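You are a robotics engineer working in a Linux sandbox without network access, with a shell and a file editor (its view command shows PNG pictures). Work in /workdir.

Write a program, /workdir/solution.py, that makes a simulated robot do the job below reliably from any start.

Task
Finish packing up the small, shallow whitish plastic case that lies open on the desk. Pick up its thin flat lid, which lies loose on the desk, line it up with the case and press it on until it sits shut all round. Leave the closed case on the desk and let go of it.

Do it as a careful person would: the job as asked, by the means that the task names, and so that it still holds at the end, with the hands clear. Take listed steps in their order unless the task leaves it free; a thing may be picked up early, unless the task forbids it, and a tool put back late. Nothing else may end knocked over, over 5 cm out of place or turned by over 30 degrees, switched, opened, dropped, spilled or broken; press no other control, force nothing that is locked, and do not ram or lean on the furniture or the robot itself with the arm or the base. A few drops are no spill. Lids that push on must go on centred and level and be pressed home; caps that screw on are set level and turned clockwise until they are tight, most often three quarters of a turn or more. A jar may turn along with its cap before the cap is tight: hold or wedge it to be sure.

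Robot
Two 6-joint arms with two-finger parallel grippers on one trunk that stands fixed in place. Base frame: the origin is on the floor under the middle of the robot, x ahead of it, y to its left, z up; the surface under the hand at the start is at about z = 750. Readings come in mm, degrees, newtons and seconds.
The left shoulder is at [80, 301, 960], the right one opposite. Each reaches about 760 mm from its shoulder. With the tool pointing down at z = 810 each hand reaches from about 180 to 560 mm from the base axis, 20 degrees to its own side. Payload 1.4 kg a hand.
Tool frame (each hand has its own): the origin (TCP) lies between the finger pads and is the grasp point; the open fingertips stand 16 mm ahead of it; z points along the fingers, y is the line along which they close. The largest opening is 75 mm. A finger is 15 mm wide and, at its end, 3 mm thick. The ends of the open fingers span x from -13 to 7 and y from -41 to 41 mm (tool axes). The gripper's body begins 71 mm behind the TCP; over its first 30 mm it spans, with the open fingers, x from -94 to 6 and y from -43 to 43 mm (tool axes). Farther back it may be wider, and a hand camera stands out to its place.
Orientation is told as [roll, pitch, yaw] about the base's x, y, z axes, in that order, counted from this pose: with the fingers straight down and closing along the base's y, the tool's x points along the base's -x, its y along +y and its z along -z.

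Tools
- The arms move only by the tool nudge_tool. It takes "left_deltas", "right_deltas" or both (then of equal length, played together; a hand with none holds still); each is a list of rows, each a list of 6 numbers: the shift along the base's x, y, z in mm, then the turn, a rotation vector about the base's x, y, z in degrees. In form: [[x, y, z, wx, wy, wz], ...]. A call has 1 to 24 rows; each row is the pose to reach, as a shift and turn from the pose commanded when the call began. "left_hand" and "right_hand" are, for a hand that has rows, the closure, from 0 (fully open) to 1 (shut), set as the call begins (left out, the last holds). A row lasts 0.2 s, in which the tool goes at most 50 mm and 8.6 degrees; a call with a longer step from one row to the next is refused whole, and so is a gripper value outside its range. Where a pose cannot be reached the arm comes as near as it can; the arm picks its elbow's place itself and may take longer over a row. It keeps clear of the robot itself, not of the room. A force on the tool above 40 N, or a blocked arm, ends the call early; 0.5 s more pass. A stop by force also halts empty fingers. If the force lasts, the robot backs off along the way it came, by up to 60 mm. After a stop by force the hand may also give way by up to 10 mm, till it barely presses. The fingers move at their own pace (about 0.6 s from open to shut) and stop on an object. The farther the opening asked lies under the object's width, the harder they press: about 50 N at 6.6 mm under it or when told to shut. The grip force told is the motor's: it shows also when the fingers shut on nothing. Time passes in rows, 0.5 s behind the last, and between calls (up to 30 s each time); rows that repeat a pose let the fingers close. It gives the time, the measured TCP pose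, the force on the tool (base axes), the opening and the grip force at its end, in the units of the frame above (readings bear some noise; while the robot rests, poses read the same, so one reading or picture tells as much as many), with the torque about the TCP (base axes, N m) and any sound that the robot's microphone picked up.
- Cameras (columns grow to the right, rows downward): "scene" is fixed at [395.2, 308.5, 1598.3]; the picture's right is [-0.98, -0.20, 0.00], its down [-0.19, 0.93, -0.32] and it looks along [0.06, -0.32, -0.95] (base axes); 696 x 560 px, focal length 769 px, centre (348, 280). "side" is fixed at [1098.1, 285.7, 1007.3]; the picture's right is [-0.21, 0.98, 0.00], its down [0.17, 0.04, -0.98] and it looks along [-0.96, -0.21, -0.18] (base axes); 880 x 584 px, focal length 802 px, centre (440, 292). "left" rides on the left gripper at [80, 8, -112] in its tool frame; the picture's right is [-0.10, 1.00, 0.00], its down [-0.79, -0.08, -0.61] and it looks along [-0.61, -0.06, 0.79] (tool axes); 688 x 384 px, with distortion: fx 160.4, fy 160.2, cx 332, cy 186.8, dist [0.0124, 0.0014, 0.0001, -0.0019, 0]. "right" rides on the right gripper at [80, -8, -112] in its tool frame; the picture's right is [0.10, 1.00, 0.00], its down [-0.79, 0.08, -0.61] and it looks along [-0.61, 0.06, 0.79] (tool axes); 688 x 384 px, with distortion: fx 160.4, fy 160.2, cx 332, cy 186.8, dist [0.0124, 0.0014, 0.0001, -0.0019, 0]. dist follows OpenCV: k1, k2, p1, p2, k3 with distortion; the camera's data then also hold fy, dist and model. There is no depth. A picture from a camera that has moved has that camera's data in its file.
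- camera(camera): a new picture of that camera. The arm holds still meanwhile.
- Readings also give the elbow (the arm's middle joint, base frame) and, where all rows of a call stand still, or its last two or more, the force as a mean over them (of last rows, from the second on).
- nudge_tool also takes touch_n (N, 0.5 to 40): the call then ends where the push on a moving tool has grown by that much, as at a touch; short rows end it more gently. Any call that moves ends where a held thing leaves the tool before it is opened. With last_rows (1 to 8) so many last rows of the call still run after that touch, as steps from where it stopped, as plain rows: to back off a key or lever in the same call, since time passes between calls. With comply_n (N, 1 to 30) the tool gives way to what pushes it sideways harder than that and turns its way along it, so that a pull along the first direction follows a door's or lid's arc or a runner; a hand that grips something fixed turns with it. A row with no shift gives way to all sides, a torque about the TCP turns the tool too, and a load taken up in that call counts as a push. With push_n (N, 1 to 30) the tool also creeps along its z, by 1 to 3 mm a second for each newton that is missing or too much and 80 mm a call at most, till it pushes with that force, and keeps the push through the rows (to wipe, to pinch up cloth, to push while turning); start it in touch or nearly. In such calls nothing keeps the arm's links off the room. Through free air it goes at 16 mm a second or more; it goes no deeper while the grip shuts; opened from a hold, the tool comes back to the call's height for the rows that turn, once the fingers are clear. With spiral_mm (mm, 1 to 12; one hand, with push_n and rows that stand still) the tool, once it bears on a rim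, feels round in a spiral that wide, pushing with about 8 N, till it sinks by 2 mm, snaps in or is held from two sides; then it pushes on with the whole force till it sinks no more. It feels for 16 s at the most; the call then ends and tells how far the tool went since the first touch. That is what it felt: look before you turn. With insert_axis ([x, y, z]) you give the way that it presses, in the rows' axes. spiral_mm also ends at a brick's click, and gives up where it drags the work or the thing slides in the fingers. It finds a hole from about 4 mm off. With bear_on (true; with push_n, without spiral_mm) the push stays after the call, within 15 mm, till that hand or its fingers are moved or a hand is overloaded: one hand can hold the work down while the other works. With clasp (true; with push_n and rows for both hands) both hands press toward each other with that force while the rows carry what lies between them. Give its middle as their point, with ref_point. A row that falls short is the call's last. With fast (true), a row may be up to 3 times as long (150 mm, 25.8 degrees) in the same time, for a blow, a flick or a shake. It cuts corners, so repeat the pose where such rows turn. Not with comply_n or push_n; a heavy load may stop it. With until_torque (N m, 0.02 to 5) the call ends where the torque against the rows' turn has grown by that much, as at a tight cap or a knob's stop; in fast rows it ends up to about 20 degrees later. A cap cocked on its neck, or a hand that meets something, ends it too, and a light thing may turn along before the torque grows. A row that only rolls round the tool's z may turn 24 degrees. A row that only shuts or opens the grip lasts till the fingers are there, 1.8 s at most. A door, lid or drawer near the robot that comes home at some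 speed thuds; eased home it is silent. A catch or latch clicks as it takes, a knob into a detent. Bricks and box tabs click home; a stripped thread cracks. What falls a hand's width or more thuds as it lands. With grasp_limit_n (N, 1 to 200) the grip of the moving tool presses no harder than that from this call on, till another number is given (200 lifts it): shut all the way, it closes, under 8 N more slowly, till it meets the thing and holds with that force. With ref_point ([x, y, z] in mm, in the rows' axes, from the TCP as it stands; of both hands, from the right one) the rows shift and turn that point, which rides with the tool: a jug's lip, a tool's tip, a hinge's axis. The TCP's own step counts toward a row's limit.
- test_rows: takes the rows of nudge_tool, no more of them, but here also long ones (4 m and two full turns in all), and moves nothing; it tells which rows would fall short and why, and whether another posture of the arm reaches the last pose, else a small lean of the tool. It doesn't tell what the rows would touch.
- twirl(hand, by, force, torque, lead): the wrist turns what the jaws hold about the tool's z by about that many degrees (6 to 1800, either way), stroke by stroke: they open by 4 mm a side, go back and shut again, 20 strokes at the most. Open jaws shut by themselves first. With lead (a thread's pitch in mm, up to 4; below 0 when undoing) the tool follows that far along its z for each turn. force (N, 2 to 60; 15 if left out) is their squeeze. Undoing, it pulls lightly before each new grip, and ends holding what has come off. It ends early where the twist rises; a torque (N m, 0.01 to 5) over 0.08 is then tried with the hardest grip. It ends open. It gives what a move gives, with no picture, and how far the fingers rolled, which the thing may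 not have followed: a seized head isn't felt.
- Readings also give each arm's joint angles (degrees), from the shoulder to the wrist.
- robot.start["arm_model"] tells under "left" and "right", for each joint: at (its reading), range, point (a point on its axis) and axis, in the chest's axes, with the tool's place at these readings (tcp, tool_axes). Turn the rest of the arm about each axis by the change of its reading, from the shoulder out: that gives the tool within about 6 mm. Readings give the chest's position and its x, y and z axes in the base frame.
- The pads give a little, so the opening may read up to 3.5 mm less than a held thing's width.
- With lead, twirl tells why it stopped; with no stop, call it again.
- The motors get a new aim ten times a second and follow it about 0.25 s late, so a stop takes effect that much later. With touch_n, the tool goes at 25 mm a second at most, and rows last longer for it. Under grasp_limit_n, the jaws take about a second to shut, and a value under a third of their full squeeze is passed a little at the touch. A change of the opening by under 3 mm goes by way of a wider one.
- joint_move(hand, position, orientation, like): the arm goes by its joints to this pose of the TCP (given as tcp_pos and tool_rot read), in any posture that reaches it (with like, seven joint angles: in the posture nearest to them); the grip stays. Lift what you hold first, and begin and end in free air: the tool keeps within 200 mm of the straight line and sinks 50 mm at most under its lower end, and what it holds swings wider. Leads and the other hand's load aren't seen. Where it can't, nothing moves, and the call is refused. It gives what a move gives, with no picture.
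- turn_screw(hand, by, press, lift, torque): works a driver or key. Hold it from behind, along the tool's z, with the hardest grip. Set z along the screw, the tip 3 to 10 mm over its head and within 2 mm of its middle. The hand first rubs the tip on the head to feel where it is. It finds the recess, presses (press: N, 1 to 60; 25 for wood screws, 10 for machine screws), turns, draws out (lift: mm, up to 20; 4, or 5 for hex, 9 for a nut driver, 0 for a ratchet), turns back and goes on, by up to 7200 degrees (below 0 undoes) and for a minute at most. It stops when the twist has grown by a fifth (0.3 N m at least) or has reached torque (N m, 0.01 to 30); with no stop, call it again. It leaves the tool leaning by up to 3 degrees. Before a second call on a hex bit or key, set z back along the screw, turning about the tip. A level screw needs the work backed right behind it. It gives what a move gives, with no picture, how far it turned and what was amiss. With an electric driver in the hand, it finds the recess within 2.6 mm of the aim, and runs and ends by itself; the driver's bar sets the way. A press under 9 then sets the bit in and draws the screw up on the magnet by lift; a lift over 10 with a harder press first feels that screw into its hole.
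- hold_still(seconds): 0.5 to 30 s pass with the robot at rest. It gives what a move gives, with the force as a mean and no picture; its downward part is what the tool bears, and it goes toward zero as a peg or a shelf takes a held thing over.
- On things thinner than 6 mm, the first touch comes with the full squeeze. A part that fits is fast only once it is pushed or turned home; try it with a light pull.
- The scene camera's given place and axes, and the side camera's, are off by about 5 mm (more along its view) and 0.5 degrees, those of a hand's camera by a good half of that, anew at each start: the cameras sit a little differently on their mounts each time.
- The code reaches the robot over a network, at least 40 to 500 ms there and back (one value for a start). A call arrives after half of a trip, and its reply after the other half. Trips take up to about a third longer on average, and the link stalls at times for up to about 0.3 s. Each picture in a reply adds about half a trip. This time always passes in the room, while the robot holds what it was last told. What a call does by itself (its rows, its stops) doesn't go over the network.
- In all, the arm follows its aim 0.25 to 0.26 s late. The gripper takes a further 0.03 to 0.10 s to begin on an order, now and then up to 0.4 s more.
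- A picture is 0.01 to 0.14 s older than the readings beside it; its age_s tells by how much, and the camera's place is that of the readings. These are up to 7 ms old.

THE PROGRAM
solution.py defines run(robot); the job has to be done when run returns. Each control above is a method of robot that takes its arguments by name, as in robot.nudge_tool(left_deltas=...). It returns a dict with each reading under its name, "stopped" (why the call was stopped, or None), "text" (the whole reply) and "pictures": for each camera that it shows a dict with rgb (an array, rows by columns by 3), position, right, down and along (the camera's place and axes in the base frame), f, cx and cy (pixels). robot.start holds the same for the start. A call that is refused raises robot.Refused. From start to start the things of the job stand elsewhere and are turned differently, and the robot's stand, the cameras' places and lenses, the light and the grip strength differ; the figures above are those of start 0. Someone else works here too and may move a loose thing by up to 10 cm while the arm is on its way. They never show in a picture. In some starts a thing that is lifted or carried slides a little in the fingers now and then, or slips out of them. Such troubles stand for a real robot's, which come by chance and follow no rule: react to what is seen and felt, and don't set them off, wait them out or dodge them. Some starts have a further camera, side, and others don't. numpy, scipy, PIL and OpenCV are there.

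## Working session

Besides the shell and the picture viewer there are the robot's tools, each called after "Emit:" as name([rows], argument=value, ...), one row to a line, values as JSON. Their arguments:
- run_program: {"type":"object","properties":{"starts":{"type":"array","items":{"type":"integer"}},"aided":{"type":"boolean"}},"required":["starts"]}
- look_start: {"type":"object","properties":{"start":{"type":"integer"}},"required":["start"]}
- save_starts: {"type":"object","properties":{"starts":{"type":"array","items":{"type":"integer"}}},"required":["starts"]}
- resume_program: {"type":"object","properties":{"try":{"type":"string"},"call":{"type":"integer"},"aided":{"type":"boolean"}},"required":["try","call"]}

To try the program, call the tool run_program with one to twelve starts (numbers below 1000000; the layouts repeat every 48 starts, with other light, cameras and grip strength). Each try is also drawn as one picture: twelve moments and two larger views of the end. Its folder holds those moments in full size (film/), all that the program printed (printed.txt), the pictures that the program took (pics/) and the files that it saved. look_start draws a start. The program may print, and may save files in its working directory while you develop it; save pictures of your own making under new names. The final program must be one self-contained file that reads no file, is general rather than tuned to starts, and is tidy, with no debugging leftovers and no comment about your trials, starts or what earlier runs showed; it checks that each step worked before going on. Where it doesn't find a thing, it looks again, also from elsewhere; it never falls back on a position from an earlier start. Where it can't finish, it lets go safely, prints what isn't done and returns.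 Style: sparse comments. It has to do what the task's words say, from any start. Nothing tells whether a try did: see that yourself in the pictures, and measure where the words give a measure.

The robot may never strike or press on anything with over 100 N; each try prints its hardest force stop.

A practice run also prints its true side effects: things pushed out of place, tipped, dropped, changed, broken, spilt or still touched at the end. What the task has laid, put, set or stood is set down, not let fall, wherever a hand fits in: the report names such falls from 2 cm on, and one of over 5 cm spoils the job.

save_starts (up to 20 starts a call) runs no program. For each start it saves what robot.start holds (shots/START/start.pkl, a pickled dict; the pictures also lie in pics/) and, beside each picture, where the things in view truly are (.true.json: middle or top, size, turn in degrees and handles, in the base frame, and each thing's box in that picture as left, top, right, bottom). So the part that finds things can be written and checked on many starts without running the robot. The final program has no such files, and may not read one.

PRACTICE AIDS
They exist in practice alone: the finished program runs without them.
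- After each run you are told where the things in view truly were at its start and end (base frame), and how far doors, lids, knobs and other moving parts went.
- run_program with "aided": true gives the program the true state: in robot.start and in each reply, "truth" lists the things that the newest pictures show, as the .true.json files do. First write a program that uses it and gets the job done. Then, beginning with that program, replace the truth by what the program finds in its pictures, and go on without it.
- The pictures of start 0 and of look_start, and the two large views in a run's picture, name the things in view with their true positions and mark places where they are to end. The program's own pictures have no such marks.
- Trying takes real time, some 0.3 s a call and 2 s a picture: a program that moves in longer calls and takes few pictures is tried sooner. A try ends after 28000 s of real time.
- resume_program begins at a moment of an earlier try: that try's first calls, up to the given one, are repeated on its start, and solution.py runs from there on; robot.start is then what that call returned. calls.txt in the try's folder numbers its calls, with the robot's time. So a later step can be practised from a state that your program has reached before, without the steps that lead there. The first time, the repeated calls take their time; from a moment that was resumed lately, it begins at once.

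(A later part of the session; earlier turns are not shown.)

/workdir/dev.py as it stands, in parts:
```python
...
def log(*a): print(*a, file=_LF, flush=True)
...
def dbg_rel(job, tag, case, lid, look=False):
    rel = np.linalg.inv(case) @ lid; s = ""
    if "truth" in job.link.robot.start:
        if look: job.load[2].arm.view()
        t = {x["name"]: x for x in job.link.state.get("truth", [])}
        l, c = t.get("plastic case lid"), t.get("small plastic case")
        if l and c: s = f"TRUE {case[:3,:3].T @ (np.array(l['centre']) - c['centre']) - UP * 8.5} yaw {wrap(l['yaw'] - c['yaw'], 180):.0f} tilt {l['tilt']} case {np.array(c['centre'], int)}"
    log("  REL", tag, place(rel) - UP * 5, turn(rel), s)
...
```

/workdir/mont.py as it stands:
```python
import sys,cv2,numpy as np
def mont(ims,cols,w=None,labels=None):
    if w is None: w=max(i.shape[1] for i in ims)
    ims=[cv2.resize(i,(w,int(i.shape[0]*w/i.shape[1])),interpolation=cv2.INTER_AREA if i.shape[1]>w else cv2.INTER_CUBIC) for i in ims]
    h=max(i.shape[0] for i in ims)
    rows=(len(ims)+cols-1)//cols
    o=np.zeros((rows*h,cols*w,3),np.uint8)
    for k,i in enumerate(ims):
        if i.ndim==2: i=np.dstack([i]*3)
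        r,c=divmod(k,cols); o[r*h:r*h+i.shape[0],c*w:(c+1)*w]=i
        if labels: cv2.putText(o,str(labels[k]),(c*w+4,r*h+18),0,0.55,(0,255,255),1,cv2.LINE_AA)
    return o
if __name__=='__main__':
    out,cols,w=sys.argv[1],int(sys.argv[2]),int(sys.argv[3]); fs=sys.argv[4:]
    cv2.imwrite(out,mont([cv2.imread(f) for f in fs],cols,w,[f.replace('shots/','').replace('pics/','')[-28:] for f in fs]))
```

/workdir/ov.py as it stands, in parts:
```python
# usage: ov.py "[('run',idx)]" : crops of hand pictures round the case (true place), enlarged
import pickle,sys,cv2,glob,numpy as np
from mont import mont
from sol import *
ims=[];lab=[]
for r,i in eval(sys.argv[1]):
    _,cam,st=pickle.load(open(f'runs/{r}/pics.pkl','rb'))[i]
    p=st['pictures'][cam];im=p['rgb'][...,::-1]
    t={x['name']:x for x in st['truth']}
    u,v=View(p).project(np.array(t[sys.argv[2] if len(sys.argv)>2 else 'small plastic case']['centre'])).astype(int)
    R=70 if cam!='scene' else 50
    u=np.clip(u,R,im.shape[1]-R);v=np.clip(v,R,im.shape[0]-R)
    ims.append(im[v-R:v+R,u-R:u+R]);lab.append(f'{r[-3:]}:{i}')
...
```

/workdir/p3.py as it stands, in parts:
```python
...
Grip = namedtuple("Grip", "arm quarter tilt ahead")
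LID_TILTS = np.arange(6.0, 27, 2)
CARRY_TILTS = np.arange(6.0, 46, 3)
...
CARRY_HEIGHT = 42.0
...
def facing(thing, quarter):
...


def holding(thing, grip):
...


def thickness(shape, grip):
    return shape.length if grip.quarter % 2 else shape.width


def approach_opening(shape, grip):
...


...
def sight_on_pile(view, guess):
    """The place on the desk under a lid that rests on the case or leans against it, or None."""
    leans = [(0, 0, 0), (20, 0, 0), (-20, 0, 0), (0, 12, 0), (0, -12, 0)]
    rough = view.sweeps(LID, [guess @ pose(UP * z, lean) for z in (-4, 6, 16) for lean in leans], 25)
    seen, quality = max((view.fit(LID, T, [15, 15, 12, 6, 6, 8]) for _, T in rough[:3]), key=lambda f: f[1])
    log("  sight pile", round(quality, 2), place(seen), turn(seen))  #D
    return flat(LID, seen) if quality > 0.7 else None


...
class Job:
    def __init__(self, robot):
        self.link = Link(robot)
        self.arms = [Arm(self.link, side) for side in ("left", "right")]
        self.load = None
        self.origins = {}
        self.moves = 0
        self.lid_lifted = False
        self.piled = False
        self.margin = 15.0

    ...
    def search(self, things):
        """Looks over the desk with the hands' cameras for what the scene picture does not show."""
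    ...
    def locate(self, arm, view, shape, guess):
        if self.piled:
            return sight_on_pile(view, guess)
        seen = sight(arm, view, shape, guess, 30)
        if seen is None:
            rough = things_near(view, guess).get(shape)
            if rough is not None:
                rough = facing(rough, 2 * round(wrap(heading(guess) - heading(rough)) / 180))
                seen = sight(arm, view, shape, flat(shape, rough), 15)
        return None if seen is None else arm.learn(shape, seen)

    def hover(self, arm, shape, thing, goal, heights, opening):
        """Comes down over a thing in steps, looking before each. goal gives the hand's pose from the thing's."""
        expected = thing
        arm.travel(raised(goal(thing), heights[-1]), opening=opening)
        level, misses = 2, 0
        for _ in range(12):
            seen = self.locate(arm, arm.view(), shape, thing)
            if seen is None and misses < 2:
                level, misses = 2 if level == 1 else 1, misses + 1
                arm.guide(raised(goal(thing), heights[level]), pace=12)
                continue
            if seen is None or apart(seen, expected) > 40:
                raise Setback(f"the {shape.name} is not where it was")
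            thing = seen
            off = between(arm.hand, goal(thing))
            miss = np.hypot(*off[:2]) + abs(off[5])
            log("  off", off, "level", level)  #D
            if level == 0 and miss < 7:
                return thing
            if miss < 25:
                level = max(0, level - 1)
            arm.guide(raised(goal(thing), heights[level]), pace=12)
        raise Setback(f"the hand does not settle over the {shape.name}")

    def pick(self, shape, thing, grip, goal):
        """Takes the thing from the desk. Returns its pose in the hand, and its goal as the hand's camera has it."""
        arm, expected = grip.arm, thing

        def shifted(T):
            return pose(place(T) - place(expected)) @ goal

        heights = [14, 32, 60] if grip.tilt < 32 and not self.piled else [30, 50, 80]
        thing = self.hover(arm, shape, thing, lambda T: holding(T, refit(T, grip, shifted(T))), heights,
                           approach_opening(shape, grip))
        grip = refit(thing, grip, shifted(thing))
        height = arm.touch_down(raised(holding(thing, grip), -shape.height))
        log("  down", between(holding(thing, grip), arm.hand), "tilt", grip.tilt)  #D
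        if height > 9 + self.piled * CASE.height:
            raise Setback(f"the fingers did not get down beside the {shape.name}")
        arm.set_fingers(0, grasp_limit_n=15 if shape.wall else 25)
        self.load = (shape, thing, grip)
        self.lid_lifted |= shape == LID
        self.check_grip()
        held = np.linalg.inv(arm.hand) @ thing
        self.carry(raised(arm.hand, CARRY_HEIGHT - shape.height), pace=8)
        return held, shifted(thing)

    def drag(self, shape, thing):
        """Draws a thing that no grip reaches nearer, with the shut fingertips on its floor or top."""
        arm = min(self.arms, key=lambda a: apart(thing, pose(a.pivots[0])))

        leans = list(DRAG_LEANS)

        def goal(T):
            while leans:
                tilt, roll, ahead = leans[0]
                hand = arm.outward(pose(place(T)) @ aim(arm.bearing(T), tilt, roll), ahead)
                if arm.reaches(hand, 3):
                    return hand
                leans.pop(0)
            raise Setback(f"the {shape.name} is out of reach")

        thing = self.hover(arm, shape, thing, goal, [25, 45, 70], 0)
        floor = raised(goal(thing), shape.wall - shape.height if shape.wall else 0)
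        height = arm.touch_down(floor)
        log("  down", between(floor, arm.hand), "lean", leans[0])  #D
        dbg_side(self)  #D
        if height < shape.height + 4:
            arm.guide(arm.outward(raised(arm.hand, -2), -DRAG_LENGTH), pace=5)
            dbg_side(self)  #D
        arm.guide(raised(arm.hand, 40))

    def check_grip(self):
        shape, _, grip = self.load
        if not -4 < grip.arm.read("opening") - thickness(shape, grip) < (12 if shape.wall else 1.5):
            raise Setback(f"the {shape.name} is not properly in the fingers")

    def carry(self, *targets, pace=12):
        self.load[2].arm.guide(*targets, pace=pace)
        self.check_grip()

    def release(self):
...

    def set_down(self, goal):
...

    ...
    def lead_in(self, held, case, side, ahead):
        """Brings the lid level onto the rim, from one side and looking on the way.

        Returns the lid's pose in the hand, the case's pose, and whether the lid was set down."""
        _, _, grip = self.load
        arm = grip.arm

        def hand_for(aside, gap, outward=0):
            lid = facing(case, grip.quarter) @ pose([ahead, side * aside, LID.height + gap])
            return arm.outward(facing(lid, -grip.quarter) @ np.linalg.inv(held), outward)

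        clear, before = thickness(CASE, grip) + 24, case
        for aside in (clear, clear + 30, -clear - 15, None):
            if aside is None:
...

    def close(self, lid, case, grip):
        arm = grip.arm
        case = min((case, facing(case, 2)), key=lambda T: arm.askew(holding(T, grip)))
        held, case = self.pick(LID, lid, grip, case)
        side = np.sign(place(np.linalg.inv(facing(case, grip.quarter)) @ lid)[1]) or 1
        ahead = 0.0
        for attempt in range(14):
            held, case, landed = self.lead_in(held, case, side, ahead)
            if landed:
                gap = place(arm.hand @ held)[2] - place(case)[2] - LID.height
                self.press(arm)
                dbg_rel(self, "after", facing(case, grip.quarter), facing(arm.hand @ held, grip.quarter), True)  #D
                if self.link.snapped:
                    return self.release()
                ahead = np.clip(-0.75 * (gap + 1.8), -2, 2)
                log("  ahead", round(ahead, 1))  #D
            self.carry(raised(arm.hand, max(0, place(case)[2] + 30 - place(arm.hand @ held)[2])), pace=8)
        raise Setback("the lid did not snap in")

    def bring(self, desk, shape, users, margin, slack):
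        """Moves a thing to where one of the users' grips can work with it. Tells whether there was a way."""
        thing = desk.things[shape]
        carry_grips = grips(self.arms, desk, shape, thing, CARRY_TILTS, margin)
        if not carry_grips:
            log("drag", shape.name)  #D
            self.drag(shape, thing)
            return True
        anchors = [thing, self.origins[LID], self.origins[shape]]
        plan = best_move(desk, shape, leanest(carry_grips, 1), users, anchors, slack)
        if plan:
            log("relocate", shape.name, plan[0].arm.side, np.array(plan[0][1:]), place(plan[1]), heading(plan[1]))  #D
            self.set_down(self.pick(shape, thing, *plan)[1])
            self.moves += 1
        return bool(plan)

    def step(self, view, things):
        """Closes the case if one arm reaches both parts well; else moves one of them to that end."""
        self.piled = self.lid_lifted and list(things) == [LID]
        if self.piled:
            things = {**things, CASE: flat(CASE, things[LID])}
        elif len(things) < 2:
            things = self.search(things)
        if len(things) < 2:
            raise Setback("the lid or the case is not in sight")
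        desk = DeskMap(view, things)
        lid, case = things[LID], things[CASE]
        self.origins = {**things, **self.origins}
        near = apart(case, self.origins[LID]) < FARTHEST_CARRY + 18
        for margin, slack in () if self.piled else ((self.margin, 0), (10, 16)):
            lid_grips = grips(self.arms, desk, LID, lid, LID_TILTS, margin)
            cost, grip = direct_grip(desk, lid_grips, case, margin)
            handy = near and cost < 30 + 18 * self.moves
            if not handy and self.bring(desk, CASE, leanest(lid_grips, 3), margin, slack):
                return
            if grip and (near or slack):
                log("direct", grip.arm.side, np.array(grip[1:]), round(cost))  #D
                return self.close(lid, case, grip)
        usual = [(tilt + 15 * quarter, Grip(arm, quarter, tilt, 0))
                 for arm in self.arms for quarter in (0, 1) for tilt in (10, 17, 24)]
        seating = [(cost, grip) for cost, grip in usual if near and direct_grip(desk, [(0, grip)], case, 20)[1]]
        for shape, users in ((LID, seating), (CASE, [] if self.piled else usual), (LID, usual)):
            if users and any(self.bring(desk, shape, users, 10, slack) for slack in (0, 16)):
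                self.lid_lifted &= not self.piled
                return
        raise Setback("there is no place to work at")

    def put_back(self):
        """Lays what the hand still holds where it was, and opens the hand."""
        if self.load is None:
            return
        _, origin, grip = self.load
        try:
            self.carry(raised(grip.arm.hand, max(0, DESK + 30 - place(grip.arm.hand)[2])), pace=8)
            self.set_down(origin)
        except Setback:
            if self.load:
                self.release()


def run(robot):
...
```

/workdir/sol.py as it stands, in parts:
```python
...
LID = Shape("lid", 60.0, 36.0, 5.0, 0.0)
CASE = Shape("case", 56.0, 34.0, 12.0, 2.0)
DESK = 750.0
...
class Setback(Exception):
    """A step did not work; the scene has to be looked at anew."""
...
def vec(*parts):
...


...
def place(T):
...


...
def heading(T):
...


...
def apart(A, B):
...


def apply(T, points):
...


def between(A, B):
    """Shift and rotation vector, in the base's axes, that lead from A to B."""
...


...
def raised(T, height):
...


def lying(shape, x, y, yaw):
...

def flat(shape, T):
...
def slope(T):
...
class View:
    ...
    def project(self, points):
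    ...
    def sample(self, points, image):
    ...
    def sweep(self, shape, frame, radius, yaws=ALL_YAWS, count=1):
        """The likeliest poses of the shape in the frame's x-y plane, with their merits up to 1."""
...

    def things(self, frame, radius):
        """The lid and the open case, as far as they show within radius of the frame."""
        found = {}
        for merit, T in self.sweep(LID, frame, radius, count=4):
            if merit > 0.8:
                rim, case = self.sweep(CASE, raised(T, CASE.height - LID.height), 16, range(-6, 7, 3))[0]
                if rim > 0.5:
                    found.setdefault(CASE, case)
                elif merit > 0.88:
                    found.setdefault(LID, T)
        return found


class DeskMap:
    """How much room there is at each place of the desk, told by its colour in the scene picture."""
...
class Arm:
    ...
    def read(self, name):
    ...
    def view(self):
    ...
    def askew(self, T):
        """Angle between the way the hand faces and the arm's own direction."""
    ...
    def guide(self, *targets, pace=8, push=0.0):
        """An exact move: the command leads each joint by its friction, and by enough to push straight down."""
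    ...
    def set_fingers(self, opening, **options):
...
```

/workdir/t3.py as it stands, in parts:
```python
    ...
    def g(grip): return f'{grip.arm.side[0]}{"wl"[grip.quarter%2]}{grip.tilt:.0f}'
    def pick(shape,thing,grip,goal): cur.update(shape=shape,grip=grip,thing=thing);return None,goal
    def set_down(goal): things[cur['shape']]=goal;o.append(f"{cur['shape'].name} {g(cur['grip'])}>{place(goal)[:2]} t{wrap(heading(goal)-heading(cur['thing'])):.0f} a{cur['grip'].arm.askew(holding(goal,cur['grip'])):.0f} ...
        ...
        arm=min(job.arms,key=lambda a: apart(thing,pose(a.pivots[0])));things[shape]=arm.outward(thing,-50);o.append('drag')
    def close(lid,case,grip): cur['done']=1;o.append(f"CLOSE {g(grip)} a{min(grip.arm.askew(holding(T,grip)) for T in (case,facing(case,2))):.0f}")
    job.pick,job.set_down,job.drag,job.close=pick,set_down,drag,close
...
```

```bash
cd /workdir && python3 ov.py "[('027_start37',10),('027_start37',14),('027_start37',39),('027_start25',22),('027_start25',25),('027_start25',26)]"; cp v/c.png v/d.png; python3 ov.py "[('027_start37',3),('027_start37',4)]" "plastic case lid"; python3 - <<'E'
import pickle,cv2,numpy as np
a=cv2.imread('v/d.png');b=cv2.imread('v/c.png');b=np.pad(b,((0,0),(0,a.shape[1]-b.shape[1]),(0,0)))
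cv2.imwrite('v/c.png',cv2.resize(np.vstack([a,b]),None,fx=.8,fy=.8))
from sol import *
P=pickle.load(open('runs/027_start37/pics.pkl','rb'))
for i in (10,14,39):
    v=View(P[i][2]['pictures']['scene'])
    for m,T in v.sweep(LID,lying(LID,560,50,0),330,count=4):
        print(i,round(m,2),place(T).round(),round(heading(T)),round(v.sweep(CASE,raised(T,7),16,range(-6,7,3))[0][0],2))
    print('  case',[(round(m,2),place(T).round()) for m,T in v.sweep(CASE,lying(CASE,560,50,0),330,count=3)])
E
```

```text
10 1.0 [438. -94. 755.] 45 0.26
10 1.0 [404. -24. 755.] 35 0.49
10 0.34 [ 543. -215.  755.] 30 0.22
10 0.32 [855. 144. 755.] 70 0.02
  case [(0.44, array([ 582., -174.,  762.])), (0.33, array([ 533., -186.,  762.])), (0.31, array([414., -25., 762.]))]
14 1.0 [ 364. -138.  755.] 25 0.27
14 1.0 [404. -24. 755.] 35 0.5
14 0.33 [ 542. -215.  755.] 30 0.22
14 0.32 [855. 144. 755.] 70 0.02
  case [(0.44, array([ 582., -174.,  762.])), (0.34, array([ 533., -186.,  762.])), (0.31, array([415., -26., 762.]))]
39 0.7 [405. -25. 755.] 35 0.39
39 0.61 [427. -51. 755.] 35 0.38
39 0.34 [407. -46. 755.] 130 0.19
39 0.34 [ 542. -215.  755.] 30 0.21
  case [(0.45, array([ 582., -174.,  762.])), (0.35, array([424., -52., 762.])), (0.34, array([ 533., -186.,  762.]))]
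```

View /workdir/v/c.png

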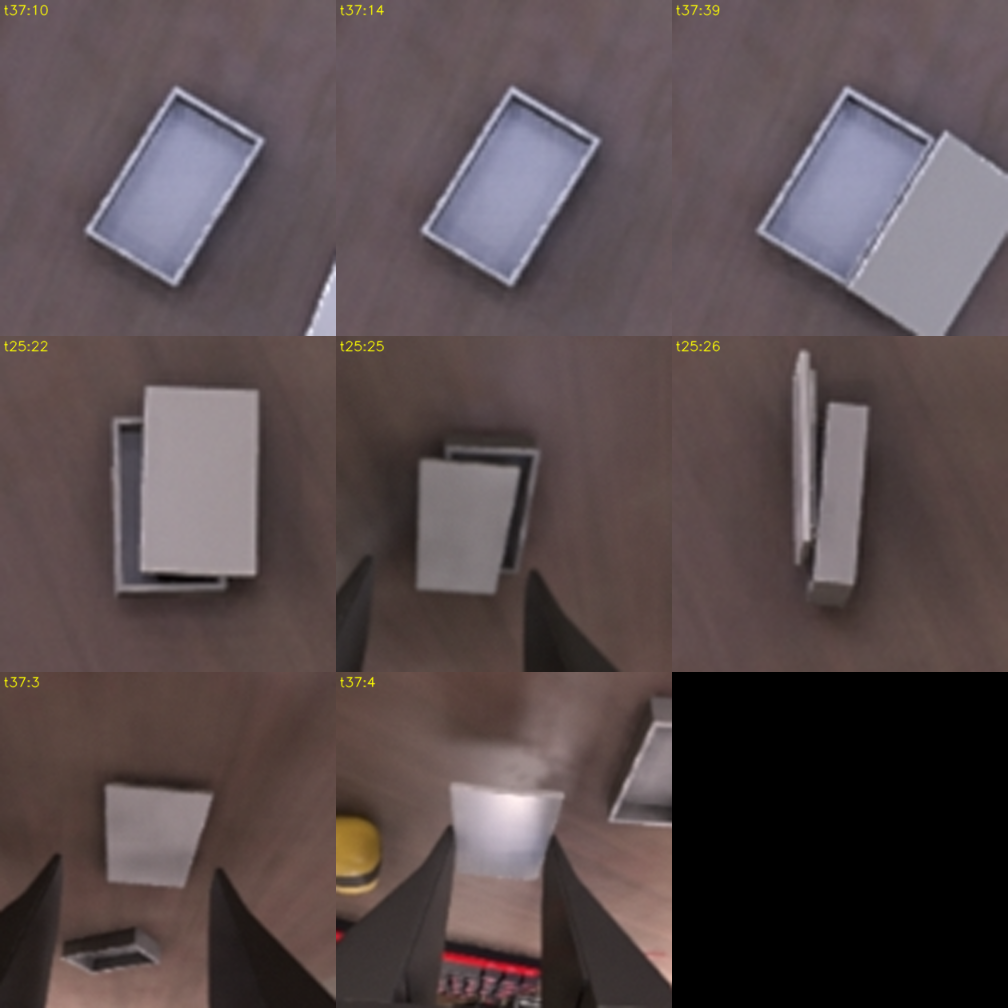

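```bash
cd /workdir
cat > mkdata.py <<'E'
import pickle,glob,json,numpy as np
D=[]
for s in range(38):
    d=pickle.load(open(f'shots/{s}/start.pkl','rb'));f=glob.glob(f'shots/{s}/pics/*scene*.true.json')[0];t=json.load(open(f))
    t=t if isinstance(t,list) else t.get('things',t)
    D.append((f'shot{s}',d['pictures']['scene'],{x['name']:x for x in t if 'case' in x['name']}))
for d in sorted(glob.glob('runs/02[1-9]*')+glob.glob('runs/0[3-9]*')):
    try:P=pickle.load(open(d+'/pics.pkl','rb'))
    except Exception: continue
    seen=set()
    for i,cam,st in P:
        if cam=='scene' and 'truth' in st and st['left_tcp_pos'][1]>400 and st['right_tcp_pos'][1]<-400:
            t={x['name']:x for x in st['truth'] if 'case' in x['name']};k=str([x['centre'] for x in t.values()])
            if k not in seen: seen.add(k);D.append((f'{d[5:]}:{i}',st['pictures']['scene'],t))
pickle.dump(D,open('scenes.pkl','wb'));print(len(D))
E
python3 mkdata.py
cat > t11.py <<'E'
import pickle
from sol import *
R=[]
for name,p,t in pickle.load(open('scenes.pkl','rb')):
    v=View(p)
    c,l=t.get('small plastic case'),t.get('plastic case lid')
    for kind,x in(('case',c),('lid',l)):
        if x is None: continue
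        if kind=='case' and (l is None or np.hypot(*(np.array(l['centre'])-x['centre'])[:2])<36):
            if name.startswith('shot'): pass
            else: kind='covered'
        m,T=v.sweep(LID,lying(LID,*x['centre'][:2],0),22)[0]
        rim=v.sweep(CASE,raised(T,7),16,range(-6,7,3))[0][0]
        X,Y=np.meshgrid(np.arange(-26,26.1,1),np.arange(-14,14.1,1))
        im=v.sample(apply(T,vec(X,Y,0)),v.white)
        A=vec(1,X,Y,X*X,Y*Y,X*Y).reshape(-1,6);res=im.ravel()-A@np.linalg.lstsq(A,im.ravel(),rcond=None)[0]
        res=cv2.GaussianBlur(res.reshape(im.shape),(0,0),0.8)
        R.append((kind,name,m,rim,res.std()/im.mean(),im.mean(),x.get('tilt',0)))
pickle.dump(R,open('t11.pkl','wb'))
for k in('case','lid','covered'):
    r=[x for x in R if x[0]==k and x[2]>0.6];print(k,len(r),'of',sum(x[0]==k for x in R))
    for j,n in((2,'merit'),(3,'rim'),(4,'tex')):
        s=sorted(r,key=lambda x:x[j]);print('  ',n,[(x[1][-9:],round(x[j],3)) for x in s[:5]],'...',[(x[1][-9:],round(x[j],3)) for x in s[-5:]])
print([(x[0],x[1],round(x[2],2)) for x in R if x[2]<=0.6 and x[0]!='covered'])
E
python3 t11.py
```

```text
206
case 54 of 54
   merit [('shot27', 0.716), ('shot12', 0.94), ('start20:6', 0.951), ('shot16', 0.953), ('shot26', 0.965)] ... [('shot14', 0.999), ('shot28', 0.999), ('shot33', 0.999), ('shot24', 0.999), ('shot17', 1.0)]
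   rim [('shot27', 0.404), ('tart37:10', 0.496), ('tart37:14', 0.497), ('shot28', 0.586), ('shot6', 0.752)] ... [('shot29', 0.997), ('shot31', 0.997), ('shot1', 0.997), ('shot22', 0.998), ('shot20', 0.999)]
   tex [('shot28', np.float64(0.027)), ('shot0', np.float64(0.039)), ('_start4:4', np.float64(0.041)), ('shot14', np.float64(0.044)), ('tart21:26', np.float64(0.047))] ... [('shot12', np.float64(0.116)), ('shot2', np.float64(0.128)), ('shot26', np.float64(0.137)), ('shot5', np.float64(0.14)), ('shot27', np.float64(0.156))]
lid 70 of 72
   merit [('shot4', 0.658), ('shot27', 0.702), ('tart28:32', 0.904), ('tart11:16', 0.999), ('tart21:22', 0.999)] ... [('shot31', 1.0), ('tart59:43', 1.0), ('shot36', 1.0), ('shot6', 1.0), ('shot24', 1.0)]
   rim [('shot4', 0.169), ('shot29', 0.214), ('shot37', 0.232), ('shot17', 0.232), ('start0:51', 0.244)] ... [('tart21:17', 0.384), ('shot20', 0.394), ('start20:0', 0.398), ('tart20:10', 0.404), ('start20:6', 0.405)]
   tex [('start37:0', np.float64(0.003)), ('start37:0', np.float64(0.003)), ('start6:19', np.float64(0.003)), ('start37:5', np.float64(0.003)), ('tart37:14', np.float64(0.003))] ... [('shot2', np.float64(0.008)), ('tart28:32', np.float64(0.019)), ('tart33:28', np.float64(0.027)), ('shot4', np.float64(0.083)), ('shot27', np.float64(0.085))]
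covered 149 of 152
   merit [('tart33:24', 0.632), ('tart37:26', 0.694), ('start10:4', 0.81), ('tart26:16', 0.962), ('start26:0', 0.967)] ... [('tart14:30', 1.0), ('start1:26', 1.0), ('start7:30', 1.0), ('tart36:14', 1.0), ('tart59:43', 1.0)]
   rim [('start0:51', 0.244), ('tart28:47', 0.26), ('tart27:18', 0.261), ('tart22:26', 0.264), ('tart14:30', 0.268)] ... [('start31:0', 0.997), ('start31:0', 0.997), ('start29:0', 0.998), ('_start1:0', 0.998), ('start22:0', 0.998)]
   tex [('start6:19', np.float64(0.003)), ('tart28:47', np.float64(0.003)), ('tart10:68', np.float64(0.004)), ('tart10:43', np.float64(0.004)), ('start5:14', np.float64(0.004))] ... [('_start2:0', np.float64(0.128)), ('_start2:0', np.float64(0.128)), ('start26:0', np.float64(0.133)), ('start26:0', np.float64(0.133)), ('_start5:0', np.float64(0.143))]
[('lid', 'shot5', 0.52), ('lid', 'shot9', 0.56)]
```

```bash
cd /workdir && for d in runs/02[3-7]*; do sed 's/  */ /g; s/\[ /[/g' $d/log.txt | awk -v n=$(basename $d) '/^direct/{f=1} f&&/ down /{d=$2" "$3" "$4" t"$NF} f&&/held q/{print n,d,"|",$3,$4,$5,$6,$7,$8,$9,$10; f=0}' | head -3; done
```

```text
023_start11 [0.3 0.6 -3.6 t20.0 | 0.97 0.97 [-1.5 2. 0.2 0.2 -0.1 0.8]
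023_start14 [1.7 1.9 -3.5 t22.0 | 0.92 0.81 [1.1 2.6 1.6 0.1 -0.5 0.3]
023_start14 [-1.2 -0.2 -4.6 t22.0 | 0.98 0.98 [-0.1 0.5 0.4 -0.6 -0.6 -0.4]
023_start14 [1.1 0.4 -4.3 t24.0 | 0.91 0.91 [-2.3 -0.2 -0.2 3.9 0.8 -0.1]
023_start19 [0.3 -0.1 -4.7 t6.0 | 0.87 0.87 [-1.1 0.3 -0.5 1. -0.4 0.4]
023_start21 [0.2 0.2 -1.6 t10.0 | 1.0 1.0 [0.7 -1.9 -1.4 -0.7 -0.1 -0.2]
023_start22 [-2. -1.8 -2.5 t6.0 | 0.95 0.95 [1.4 -2.9 -0.6 0.7 -0.4 0.1]
023_start22 [-1.8 -1.3 -2.9 t8.0 | 0.95 0.95 [1.4 -2.2 -0.7 0.2 -0.4 -1.1]
023_start22 [-1.5 -0.4 -2.1 t8.0 | 0.93 0.93 [1.4 -2.3 0. 0.6 -0.6 0.2]
023_start36 [2.3 0.9 -8.2 t8.0 | 0.95 0.95 [1.4 -1.6 -1.8 0. -0.8 0.4]
024_start1 [-1.6 -1.1 -3.3 t6.0 | 0.95 0.97 [-0.1 1.7 -1.2 -0.6 -1.7 0.6]
024_start26 [-1.2 -0.2 -1.3 t20.0 | 0.92 0.91 [-0.8 -2.9 -1. -0.2 -1. -0.5]
024_start29 [0.8 -1.5 -2.7 t18.0 | 0.92 0.92 [-0.3 0.3 0.1 0.3 -0.1 0.
024_start7 [-1.1 -0.7 0.5 t24.0 | 0.97 0.97 [0.6 2.6 -0.6 -0.3 -0.7 -0.2]
025_start10 [-6.7 -1. -1.9 t21.0 | 0.97 0.97 [3. -0. -1.8 -0.3 -1.3 -0.4]
025_start10 [-4. -0.5 -1.8 t26.0 | 0.96 0.96 [1.3 0. -0.5 -0.3 -1.4 -0.2]
025_start2 [0.7 -0.4 -2.4 t24.0 | 0.93 0.93 [1.3 -0.7 -1.1 0. -0.5 -0.1]
025_start20 [-2.5 0.6 -5.2 t6.0 | 0.93 0.93 [0.5 -1.4 -0.5 0.5 -0.5 -0.2]
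025_start26 [0.3 -0.2 -1.4 t20.0 | 0.9 0.97 [-0.6 -2.2 -0.7 -0.7 -0.1 -0.6]
025_start27 [0.1 -1.7 -7. t16.0 | 0.88 0.86 [1. -0. -1.8 -0.1 -0. -1.3]
025_start30 [-0.4 0.4 -2.5 t16.0 | 0.91 0.93 [0. 1.2 -0.5 0.9 -0.8 -0.2]
025_start31 [-0.6 -0.4 -3.9 t24.0 | 0.8 0.8 [0.7 -0. -0.6 1. -0.6 0.5]
025_start4 [3. 1.2 -7.1 t6.0 | 0.92 0.9 [2.4 -1.1 -0.7 0.7 0.5 -0.4]
025_start5 [1.4 0.7 2.8 t6.0 | 0.88 0.91 [0.6 3.8 -1.3 -0.1 -0.9 2.1]
025_start9 [0.6 -1.7 -6.9 t20.0 | 0.98 0.98 [-0.2 -3.3 -1.5 -0.7 -0.6 -0.7]
026_start107 [-2.4 -1. -7.7 t20.0 | 0.93 0.93 [1. -0.5 -0.7 0.6 0.1 -0.
026_start11 [0.6 1.2 -3.8 t20.0 | 0.97 0.99 [-1.3 1.9 -0.4 0.7 -0.1 -0.6]
026_start11 [0.6 -0.1 -3.7 t6.0 | 1.0 1.0 [-2.2 0.9 -1.1 0.7 -0.9 0.4]
026_start155 [-1.3 -0.3 -1.4 t20.0 | 0.97 0.97 [-2.8 4.3 -0.9 0.5 -0.2 0.8]
026_start203 [-0.7 0. -5.5 t20.0 | 0.95 0.97 [0.4 -0.5 -0.8 0.1 -0.2 -0.4]
026_start251 [-0.8 -0.3 -5.2 t20.0 | 0.97 0.97 [-2.8 3.8 -0.9 0.1 -0.5 0.6]
026_start299 [0.1 -0.4 -5.8 t20.0 | 0.91 0.93 [0.9 -1.7 -0. 0.8 0.2 -0.3]
026_start347 [-0.2 0.1 -5.8 t20.0 | 0.95 0.95 [-0.5 0.6 -1.3 0.6 -0.5 -0.4]
026_start59 [0.1 -0.2 -4.6 t22.0 | 0.97 0.97 [-2.1 1. -0.3 -0.2 0. 0.2]
027_start21 [-0.7 0.9 -3.1 t6.0 | 0.95 0.93 [-1.2 -0.2 -1.8 -0.5 -1.3 -0.
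027_start21 [-1.2 1.1 -1.9 t6.0 | 0.95 0.95 [-1.9 0.3 -0.8 -0.5 -0.7 0.
027_start21 [-2. -0.6 -1.9 t6.0 | 0.98 0.98 [-1.1 -3.5 -1.3 -0.9 -1.1 -0.3]
027_start25 [0.3 0.7 -8.7 t7.0 | 0.98 0.98 [0.8 -3. -0.9 0.5 -0.7 0.3]
027_start25 [-0.9 -0.4 -7.6 t6.0 | 0.98 0.98 [1.4 -4.3 0.3 0.3 0.1 -0.
027_start28 [-0.4 -1.2 -6.7 t10.0 | 1.0 1.0 [0.4 -4.7 0.8 1.1 -1.5 -1.8]
027_start28 [-0.3 -0.5 -7.3 t6.0 | 0.9 0.9 [7.1 -0.3 -0.6 2.6 1.1 0.2]
027_start28 [-0.6 0.8 -6.4 t6.0 | 1.0 1.0 [1.7 -5.7 0.5 0.7 0.1 0.2]
027_start33 [-0.6 0.1 -0.2 t6.0 | 0.97 0.97 [-2.3 1.8 -0.7 1.1 -0.2 0.1]
027_start33 [0.6 -0.4 1. t8.0 | 0.89 0.89 [-3.7 -0.9 -3.9 -2.8 -2.2 -0.1]
027_start33 [-2. -0.1 1.8 t6.0 | 0.95 0.95 [-3.9 1.8 0.1 -0.2 0.2 0.5]
027_start37 [-0.8 -0.6 -1.3 t27.0 | 0.65 0.65 [-10.4 -5.7 -2.3 -1.7 -14.6 0.1]
027_start37 [-1.2 -1.2 -1.8 t6.0 | 0.95 0.93 [3. -3.9 -0.6 -0.7 -0.7 -0.6]
027_start59 [-0.2 -0.6 -4.5 t22.0 | 0.99 0.99 [-2.4 1.8 -0.5 -0.2 -0.6 -0.8]
027_start59 [-3.3 -2.3 -5.2 t22.0 | 1.0 1.0 [-2.4 3.3 -0.8 -0.3 -0.9 0.4]
027_start59 [-0.7 -0.2 -5.3 t18.0 | 0.91 0.95 [-3.1 2.4 -0.4 2.5 1. 0.8]
```

```bash
cd /workdir && python3 - <<'E'
import pickle
P=pickle.load(open('runs/027_start33/pics.pkl','rb'))
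o=[]
for i,cam,st in P[:75]:
    t={x['name']:x for x in st['truth']}.get('plastic case lid')
    o.append(f"{i}{cam[0]}{t['tilt'] if t else '-'}")
print(*o)
print([x for x in pickle.load(open('t11.pkl','rb')) if 'start33' in x[1] and x[0]=='lid'][:9])
E
```

```text
0s- 1l0 2l0 3l0 4l0 5l0 6l0 7l0 8l0 9l0 10s- 11r0 12r0 13r0 14r0 15r1 16r180 17s- 18l180 19l180 20l180 21l175 22l177 23l165 24s- 25l165 26l165 27l165 28s180 29r180 30r180 31r180 32r180 33r179 34r180 35s- 36r180 37r180 38r180 39s- 40r180 41r180 42r180 43r180 44r180 45r180 46r179 47r180 48r180 49r178 50r179 51r179 52r179 53r179 54r180 55r180 56r179 57r180 58r180 59r180 60r180 61r180 62r179 63r179 64r179 65r179 66r180 67r179 68r179 69r180 70r179 71r179 72r180 73r180 74r180
[('lid', '027_start33:28', 0.9998154640197754, 0.25231724977493286, np.float64(0.02734069924038866), np.float32(136.50047), 180)]
```

```bash
cd /workdir && python3 - <<'E'
import pickle,cv2,numpy as np
from mont import mont
from sol import *
P=pickle.load(open('runs/027_start33/pics.pkl','rb'))
ims=[];lab=[]
for i,c in((10,(474,-49,752)),(17,(428,-38,752)),(28,(345,-103,752)),(39,(460,-75,752)),(13,None),(31,None),(32,None),(42,None)):
    _,cam,st=P[i];p=st['pictures'][cam];im=p['rgb'][...,::-1]
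    c=c or {x['name']:x for x in st['truth']}['plastic case lid']['centre']
    u,v=View(p).project(np.array(c)).astype(int);R=45
    ims.append(im[v-R:v+R,u-R:u+R]);lab.append(f'{i}{cam}')
cv2.imwrite('v/c.png',mont(ims,4,300,lab))
E
```

```text
(no output)
```

View /workdir/v/c.png

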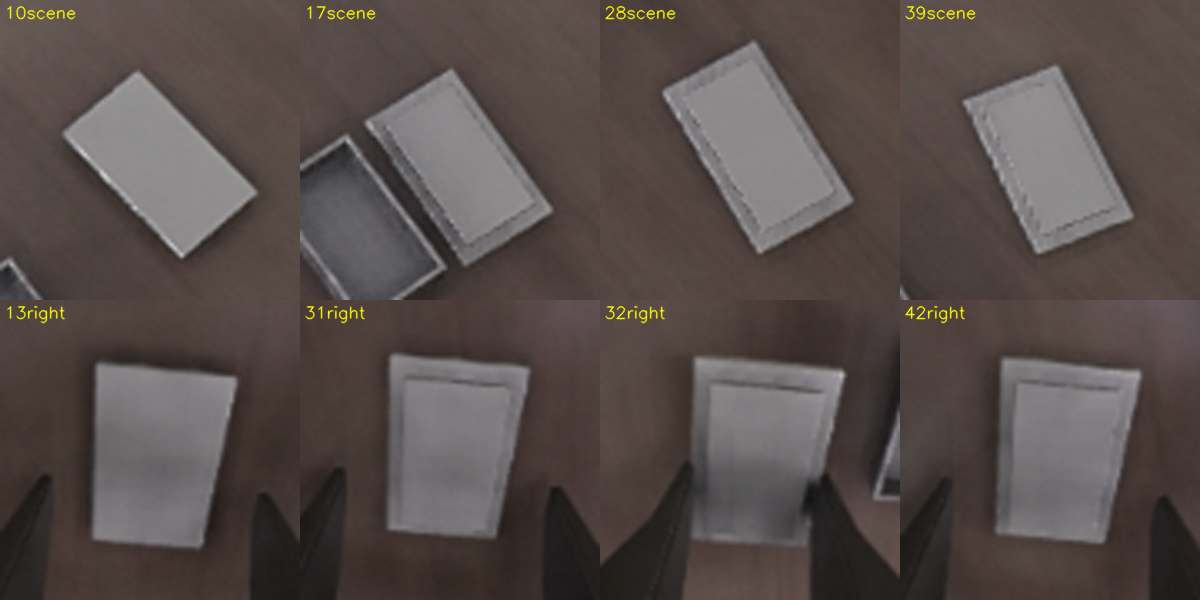

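```bash
cd /workdir && python3 - <<'E'
def rep(a,b):
    global s
    assert s.count(a)==1,(s.count(a),a)
    s=s.replace(a,b)
s=open('p1.py').read()
rep('''    def things(self, frame, radius):''','''    def unevenness(self, T):
        """How far the brightness within a lid's outline departs from smooth shading."""
        x, y = np.meshgrid(np.arange(-26.0, 27), np.arange(-14.0, 15))
        patch = self.sample(apply(T, vec(x, y, 0)), self.white)
        smooth = vec(1, x, y, x * x, x * y, y * y)
        rest = patch - smooth @ np.linalg.lstsq(smooth.reshape(-1, 6), patch.ravel(), rcond=None)[0]
        return cv2.GaussianBlur(rest, (0, 0), 0.8).std() / (patch.mean() + 1)

    def things(self, frame, radius):''')
rep("                if rim > 0.5:\n","                if rim + 8 * min(self.unevenness(T), 0.04) > 0.72:\n")
open('p1.py','w').write(s)

s=open('p3.py').read()
rep('''LID_TILTS =''','''Load = namedtuple("Load", "shape origin grip held")
LID_TILTS =''')
rep('''    """The place on the desk under a lid that rests on the case or leans against it, or None."""''','''    """The pose of a lid that rests on the case or leans against it, or None."""''')
rep("for z in (-4, 6, 16) for lean","for z in (-8, 0, 8, 16) for lean")
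rep("    return flat(LID, seen) if quality > 0.7 else None","    return seen if quality > 0.7 and slope(seen) < 35 else None")
rep('''        self.lid_lifted = False
        self.piled = False
''','')
rep('''        self.load = None
        self.origins = {}''','''        self.load = None
        self.lost = None
        self.origins = {}''')
rep('''        if self.piled:
            return sight_on_pile(view, guess)
''','')
rep("def hover(self, arm, shape, thing, goal, heights, opening):","def hover(self, arm, shape, thing, goal, heights, opening, piled=False):")
rep('''            seen = self.locate(arm, arm.view(), shape, thing)
            if seen is None and''','''            seen = sight_on_pile(arm.view(), thing) if piled else self.locate(arm, arm.view(), shape, thing)
            if seen is None and''')
rep('''Returns its pose in the hand, and its goal as the hand's camera has it."""''','''Returns its goal as the hand's camera has it."""''')
rep(" and not self.piled else"," else")
rep("height > 9 + self.piled * CASE.height","height > 9")
a=s.index("        arm.set_fingers(0, grasp_limit_n");b=s.index("    def drag(self")
s=s[:a]+'''        self.grasp(shape, thing, grip, thing)
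        return shifted(thing)

    def grasp(self, shape, thing, grip, origin):
        arm = grip.arm
        arm.set_fingers(0, grasp_limit_n=15 if shape.wall else 25)
        self.load = Load(shape, origin, grip, np.linalg.inv(arm.hand) @ thing)
        self.check_grip()
        self.carry(raised(arm.hand, DESK + CARRY_HEIGHT - place(thing)[2]), pace=8)

    def regrip(self, lid):
        """Takes a lid that has slipped onto the case just as it was held before, without bearing on the rim."""
        _, origin, grip, held = self.lost

        def goal(T):
            return T @ np.linalg.inv(held)

        lid = self.hover(grip.arm, LID, handier(lid, grip), goal, [22, 42, 72], approach_opening(LID, grip), True)
        grip.arm.guide(goal(lid), pace=4)
        log("  down", between(goal(lid), grip.arm.hand))  #D
        self.grasp(LID, lid, grip, origin)
        return flat(CASE, lid)

'''+s[b:]
rep('''def thickness(shape, grip):''','''def handier(thing, grip):
    """The thing's pose or the one half a turn from it, whichever suits the grip."""
    return min((thing, facing(thing, 2)), key=lambda T: grip.arm.askew(holding(T, grip)))


def thickness(shape, grip):''')
s=s.replace("shape, _, grip = self.load","shape, _, grip, _ = self.load").replace("self.load[2].arm","self.load.grip.arm")
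rep('''        _, _, grip = self.load
''','''        grip = self.load.grip
''')
rep('''    def close(self, lid, case, grip):
        arm = grip.arm
        case = min((case, facing(case, 2)), key=lambda T: arm.askew(holding(T, grip)))
        held, case = self.pick(LID, lid, grip, case)
        side = np.sign(place(np.linalg.inv(facing(case, grip.quarter)) @ lid)[1]) or 1
        ahead = 0.0
        for attempt in range(14):
''','''    def close(self, case):
        _, origin, grip, held = self.load
        arm = grip.arm
        side = np.sign(place(np.linalg.inv(facing(case, grip.quarter)) @ origin)[1]) or 1
        ahead = 0.0
        for _ in range(10):
''')
rep("self.set_down(self.pick(shape, thing, *plan)[1])","self.set_down(self.pick(shape, thing, *plan))")
a=s.index("        self.piled = self.lid_lifted");b=s.index("        desk = DeskMap(view, things)")
s=s[:a]+'''        if len(things) < 2 and not (self.lost and LID in things):
            things = self.search(things)
        if self.lost and LID in things and apart(things[LID], things.get(CASE, things[LID])) < 36:
            log("regrip")  #D
            return self.close(self.regrip(things[LID]))
        if len(things) < 2:
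            raise Setback("the lid or the case is not in sight")
'''+s[b:]
rep("in () if self.piled else ((self.margin, 0), (10, 16)):","in ((self.margin, 0), (10, 16)):")
rep("return self.close(lid, case, grip)","return self.close(self.pick(LID, lid, grip, handier(case, grip)))")
rep("(CASE, [] if self.piled else usual)","(CASE, usual)")
rep("                self.lid_lifted &= not self.piled\n","")
rep('''        _, origin, grip = self.load
        try:
''','''        shape, origin, grip, _ = self.load
        self.lost = None
        try:
''')
rep('''            if self.load:
                self.release()
''','''            if self.load:
                self.lost = self.load if shape == LID else None
                self.release()
''')
open('p3.py','w').write(s)
s=open('dev.py').read().replace('job.load[2].arm','job.load.grip.arm');open('dev.py','w').write(s)
s=open('e16.py').read().replace('_, _, grip = self.load','grip = self.load.grip').replace("< 0.35","< 0.0");open('e16.py','w').write(s)
s=open('t3.py').read()
rep("return None,goal","return goal")
rep("def close(lid,case,grip): cur['done']=1;","def close(case): grip=cur['grip'];cur['done']=1;")
open('t3.py','w').write(s)
E
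./build.sh dev; python3 t3.py "[31,11]"; cat > t12.py <<'E'
import pickle,sys
from sol import *
for name,p,t in pickle.load(open('scenes.pkl','rb')):
    if not name.startswith(tuple(sys.argv[1:])): continue
    th=View(p).things(lying(LID,560,50,0),330);o=[]
    for sh,n in((LID,'plastic case lid'),(CASE,'small plastic case')):
        if n in t and sh not in th: o.append('miss '+sh.name)
        if n in t and sh in th and np.hypot(*(place(th[sh])-t[n]['centre'])[:2])>22:o.append('wrong '+sh.name)
    if o: print(name,o,[s.name for s in th],[(x['centre'],x.get('tilt')) for x in t.values()])
E
timeout 550 python3 t12.py shot 025 027_start37:1 > a.txt; cat a.txt
```

```text
31 [544. -47.][748. 175.] | drag | case lw42>[540. 105.] t-32 a0 | lid rw21>[405. -90.] t-74 a60 | CLOSE lw14 a0 15s
11 [474. -53.][545. -64.] | CLOSE rw20 a19 3s
shot4 ['miss lid'] ['case'] [([644.0, 98.0, 756.0], 0), ([438.0, -85.0, 752.0], 0)]
shot5 ['miss lid'] ['case'] [([588.0, 18.0, 756.0], 0), ([474.0, -49.0, 752.0], 0)]
shot9 ['miss lid'] ['case'] [([678.0, 217.0, 756.0], 0), ([509.0, -14.0, 752.0], 0)]
shot27 ['miss lid', 'miss case'] [] [([533.0, 259.0, 756.0], 0), ([474.0, 21.0, 752.0], 0)]
025_start10:43 ['miss case'] ['lid'] [([555.0, -138.0, 756.0], 0)]
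025_start2:20 ['miss case'] ['lid'] [([502.0, 40.0, 756.0], 0)]
025_start20:20 ['miss case'] ['lid'] [([491.0, -212.0, 756.0], 0), ([491.0, -212.0, 763.0], 0)]
025_start26:26 ['miss case'] ['lid'] [([548.0, 79.0, 756.0], 0)]
025_start27:18 ['miss case'] ['lid'] [([408.0, 79.0, 756.0], 0), ([408.0, 79.0, 763.0], 0)]
025_start30:26 ['miss case'] ['lid'] [([477.0, 7.0, 756.0], 0)]
025_start31:24 ['miss case'] ['lid'] [([561.0, 65.0, 756.0], 0)]
025_start4:18 ['miss case'] ['lid'] [([424.0, 5.0, 756.0], 0)]
025_start5:14 ['miss case'] ['lid'] [([467.0, -136.0, 756.0], 0), ([467.0, -136.0, 763.0], 0)]
025_start9:14 ['miss case'] ['lid'] [([518.0, 84.0, 756.0], 0)]
```

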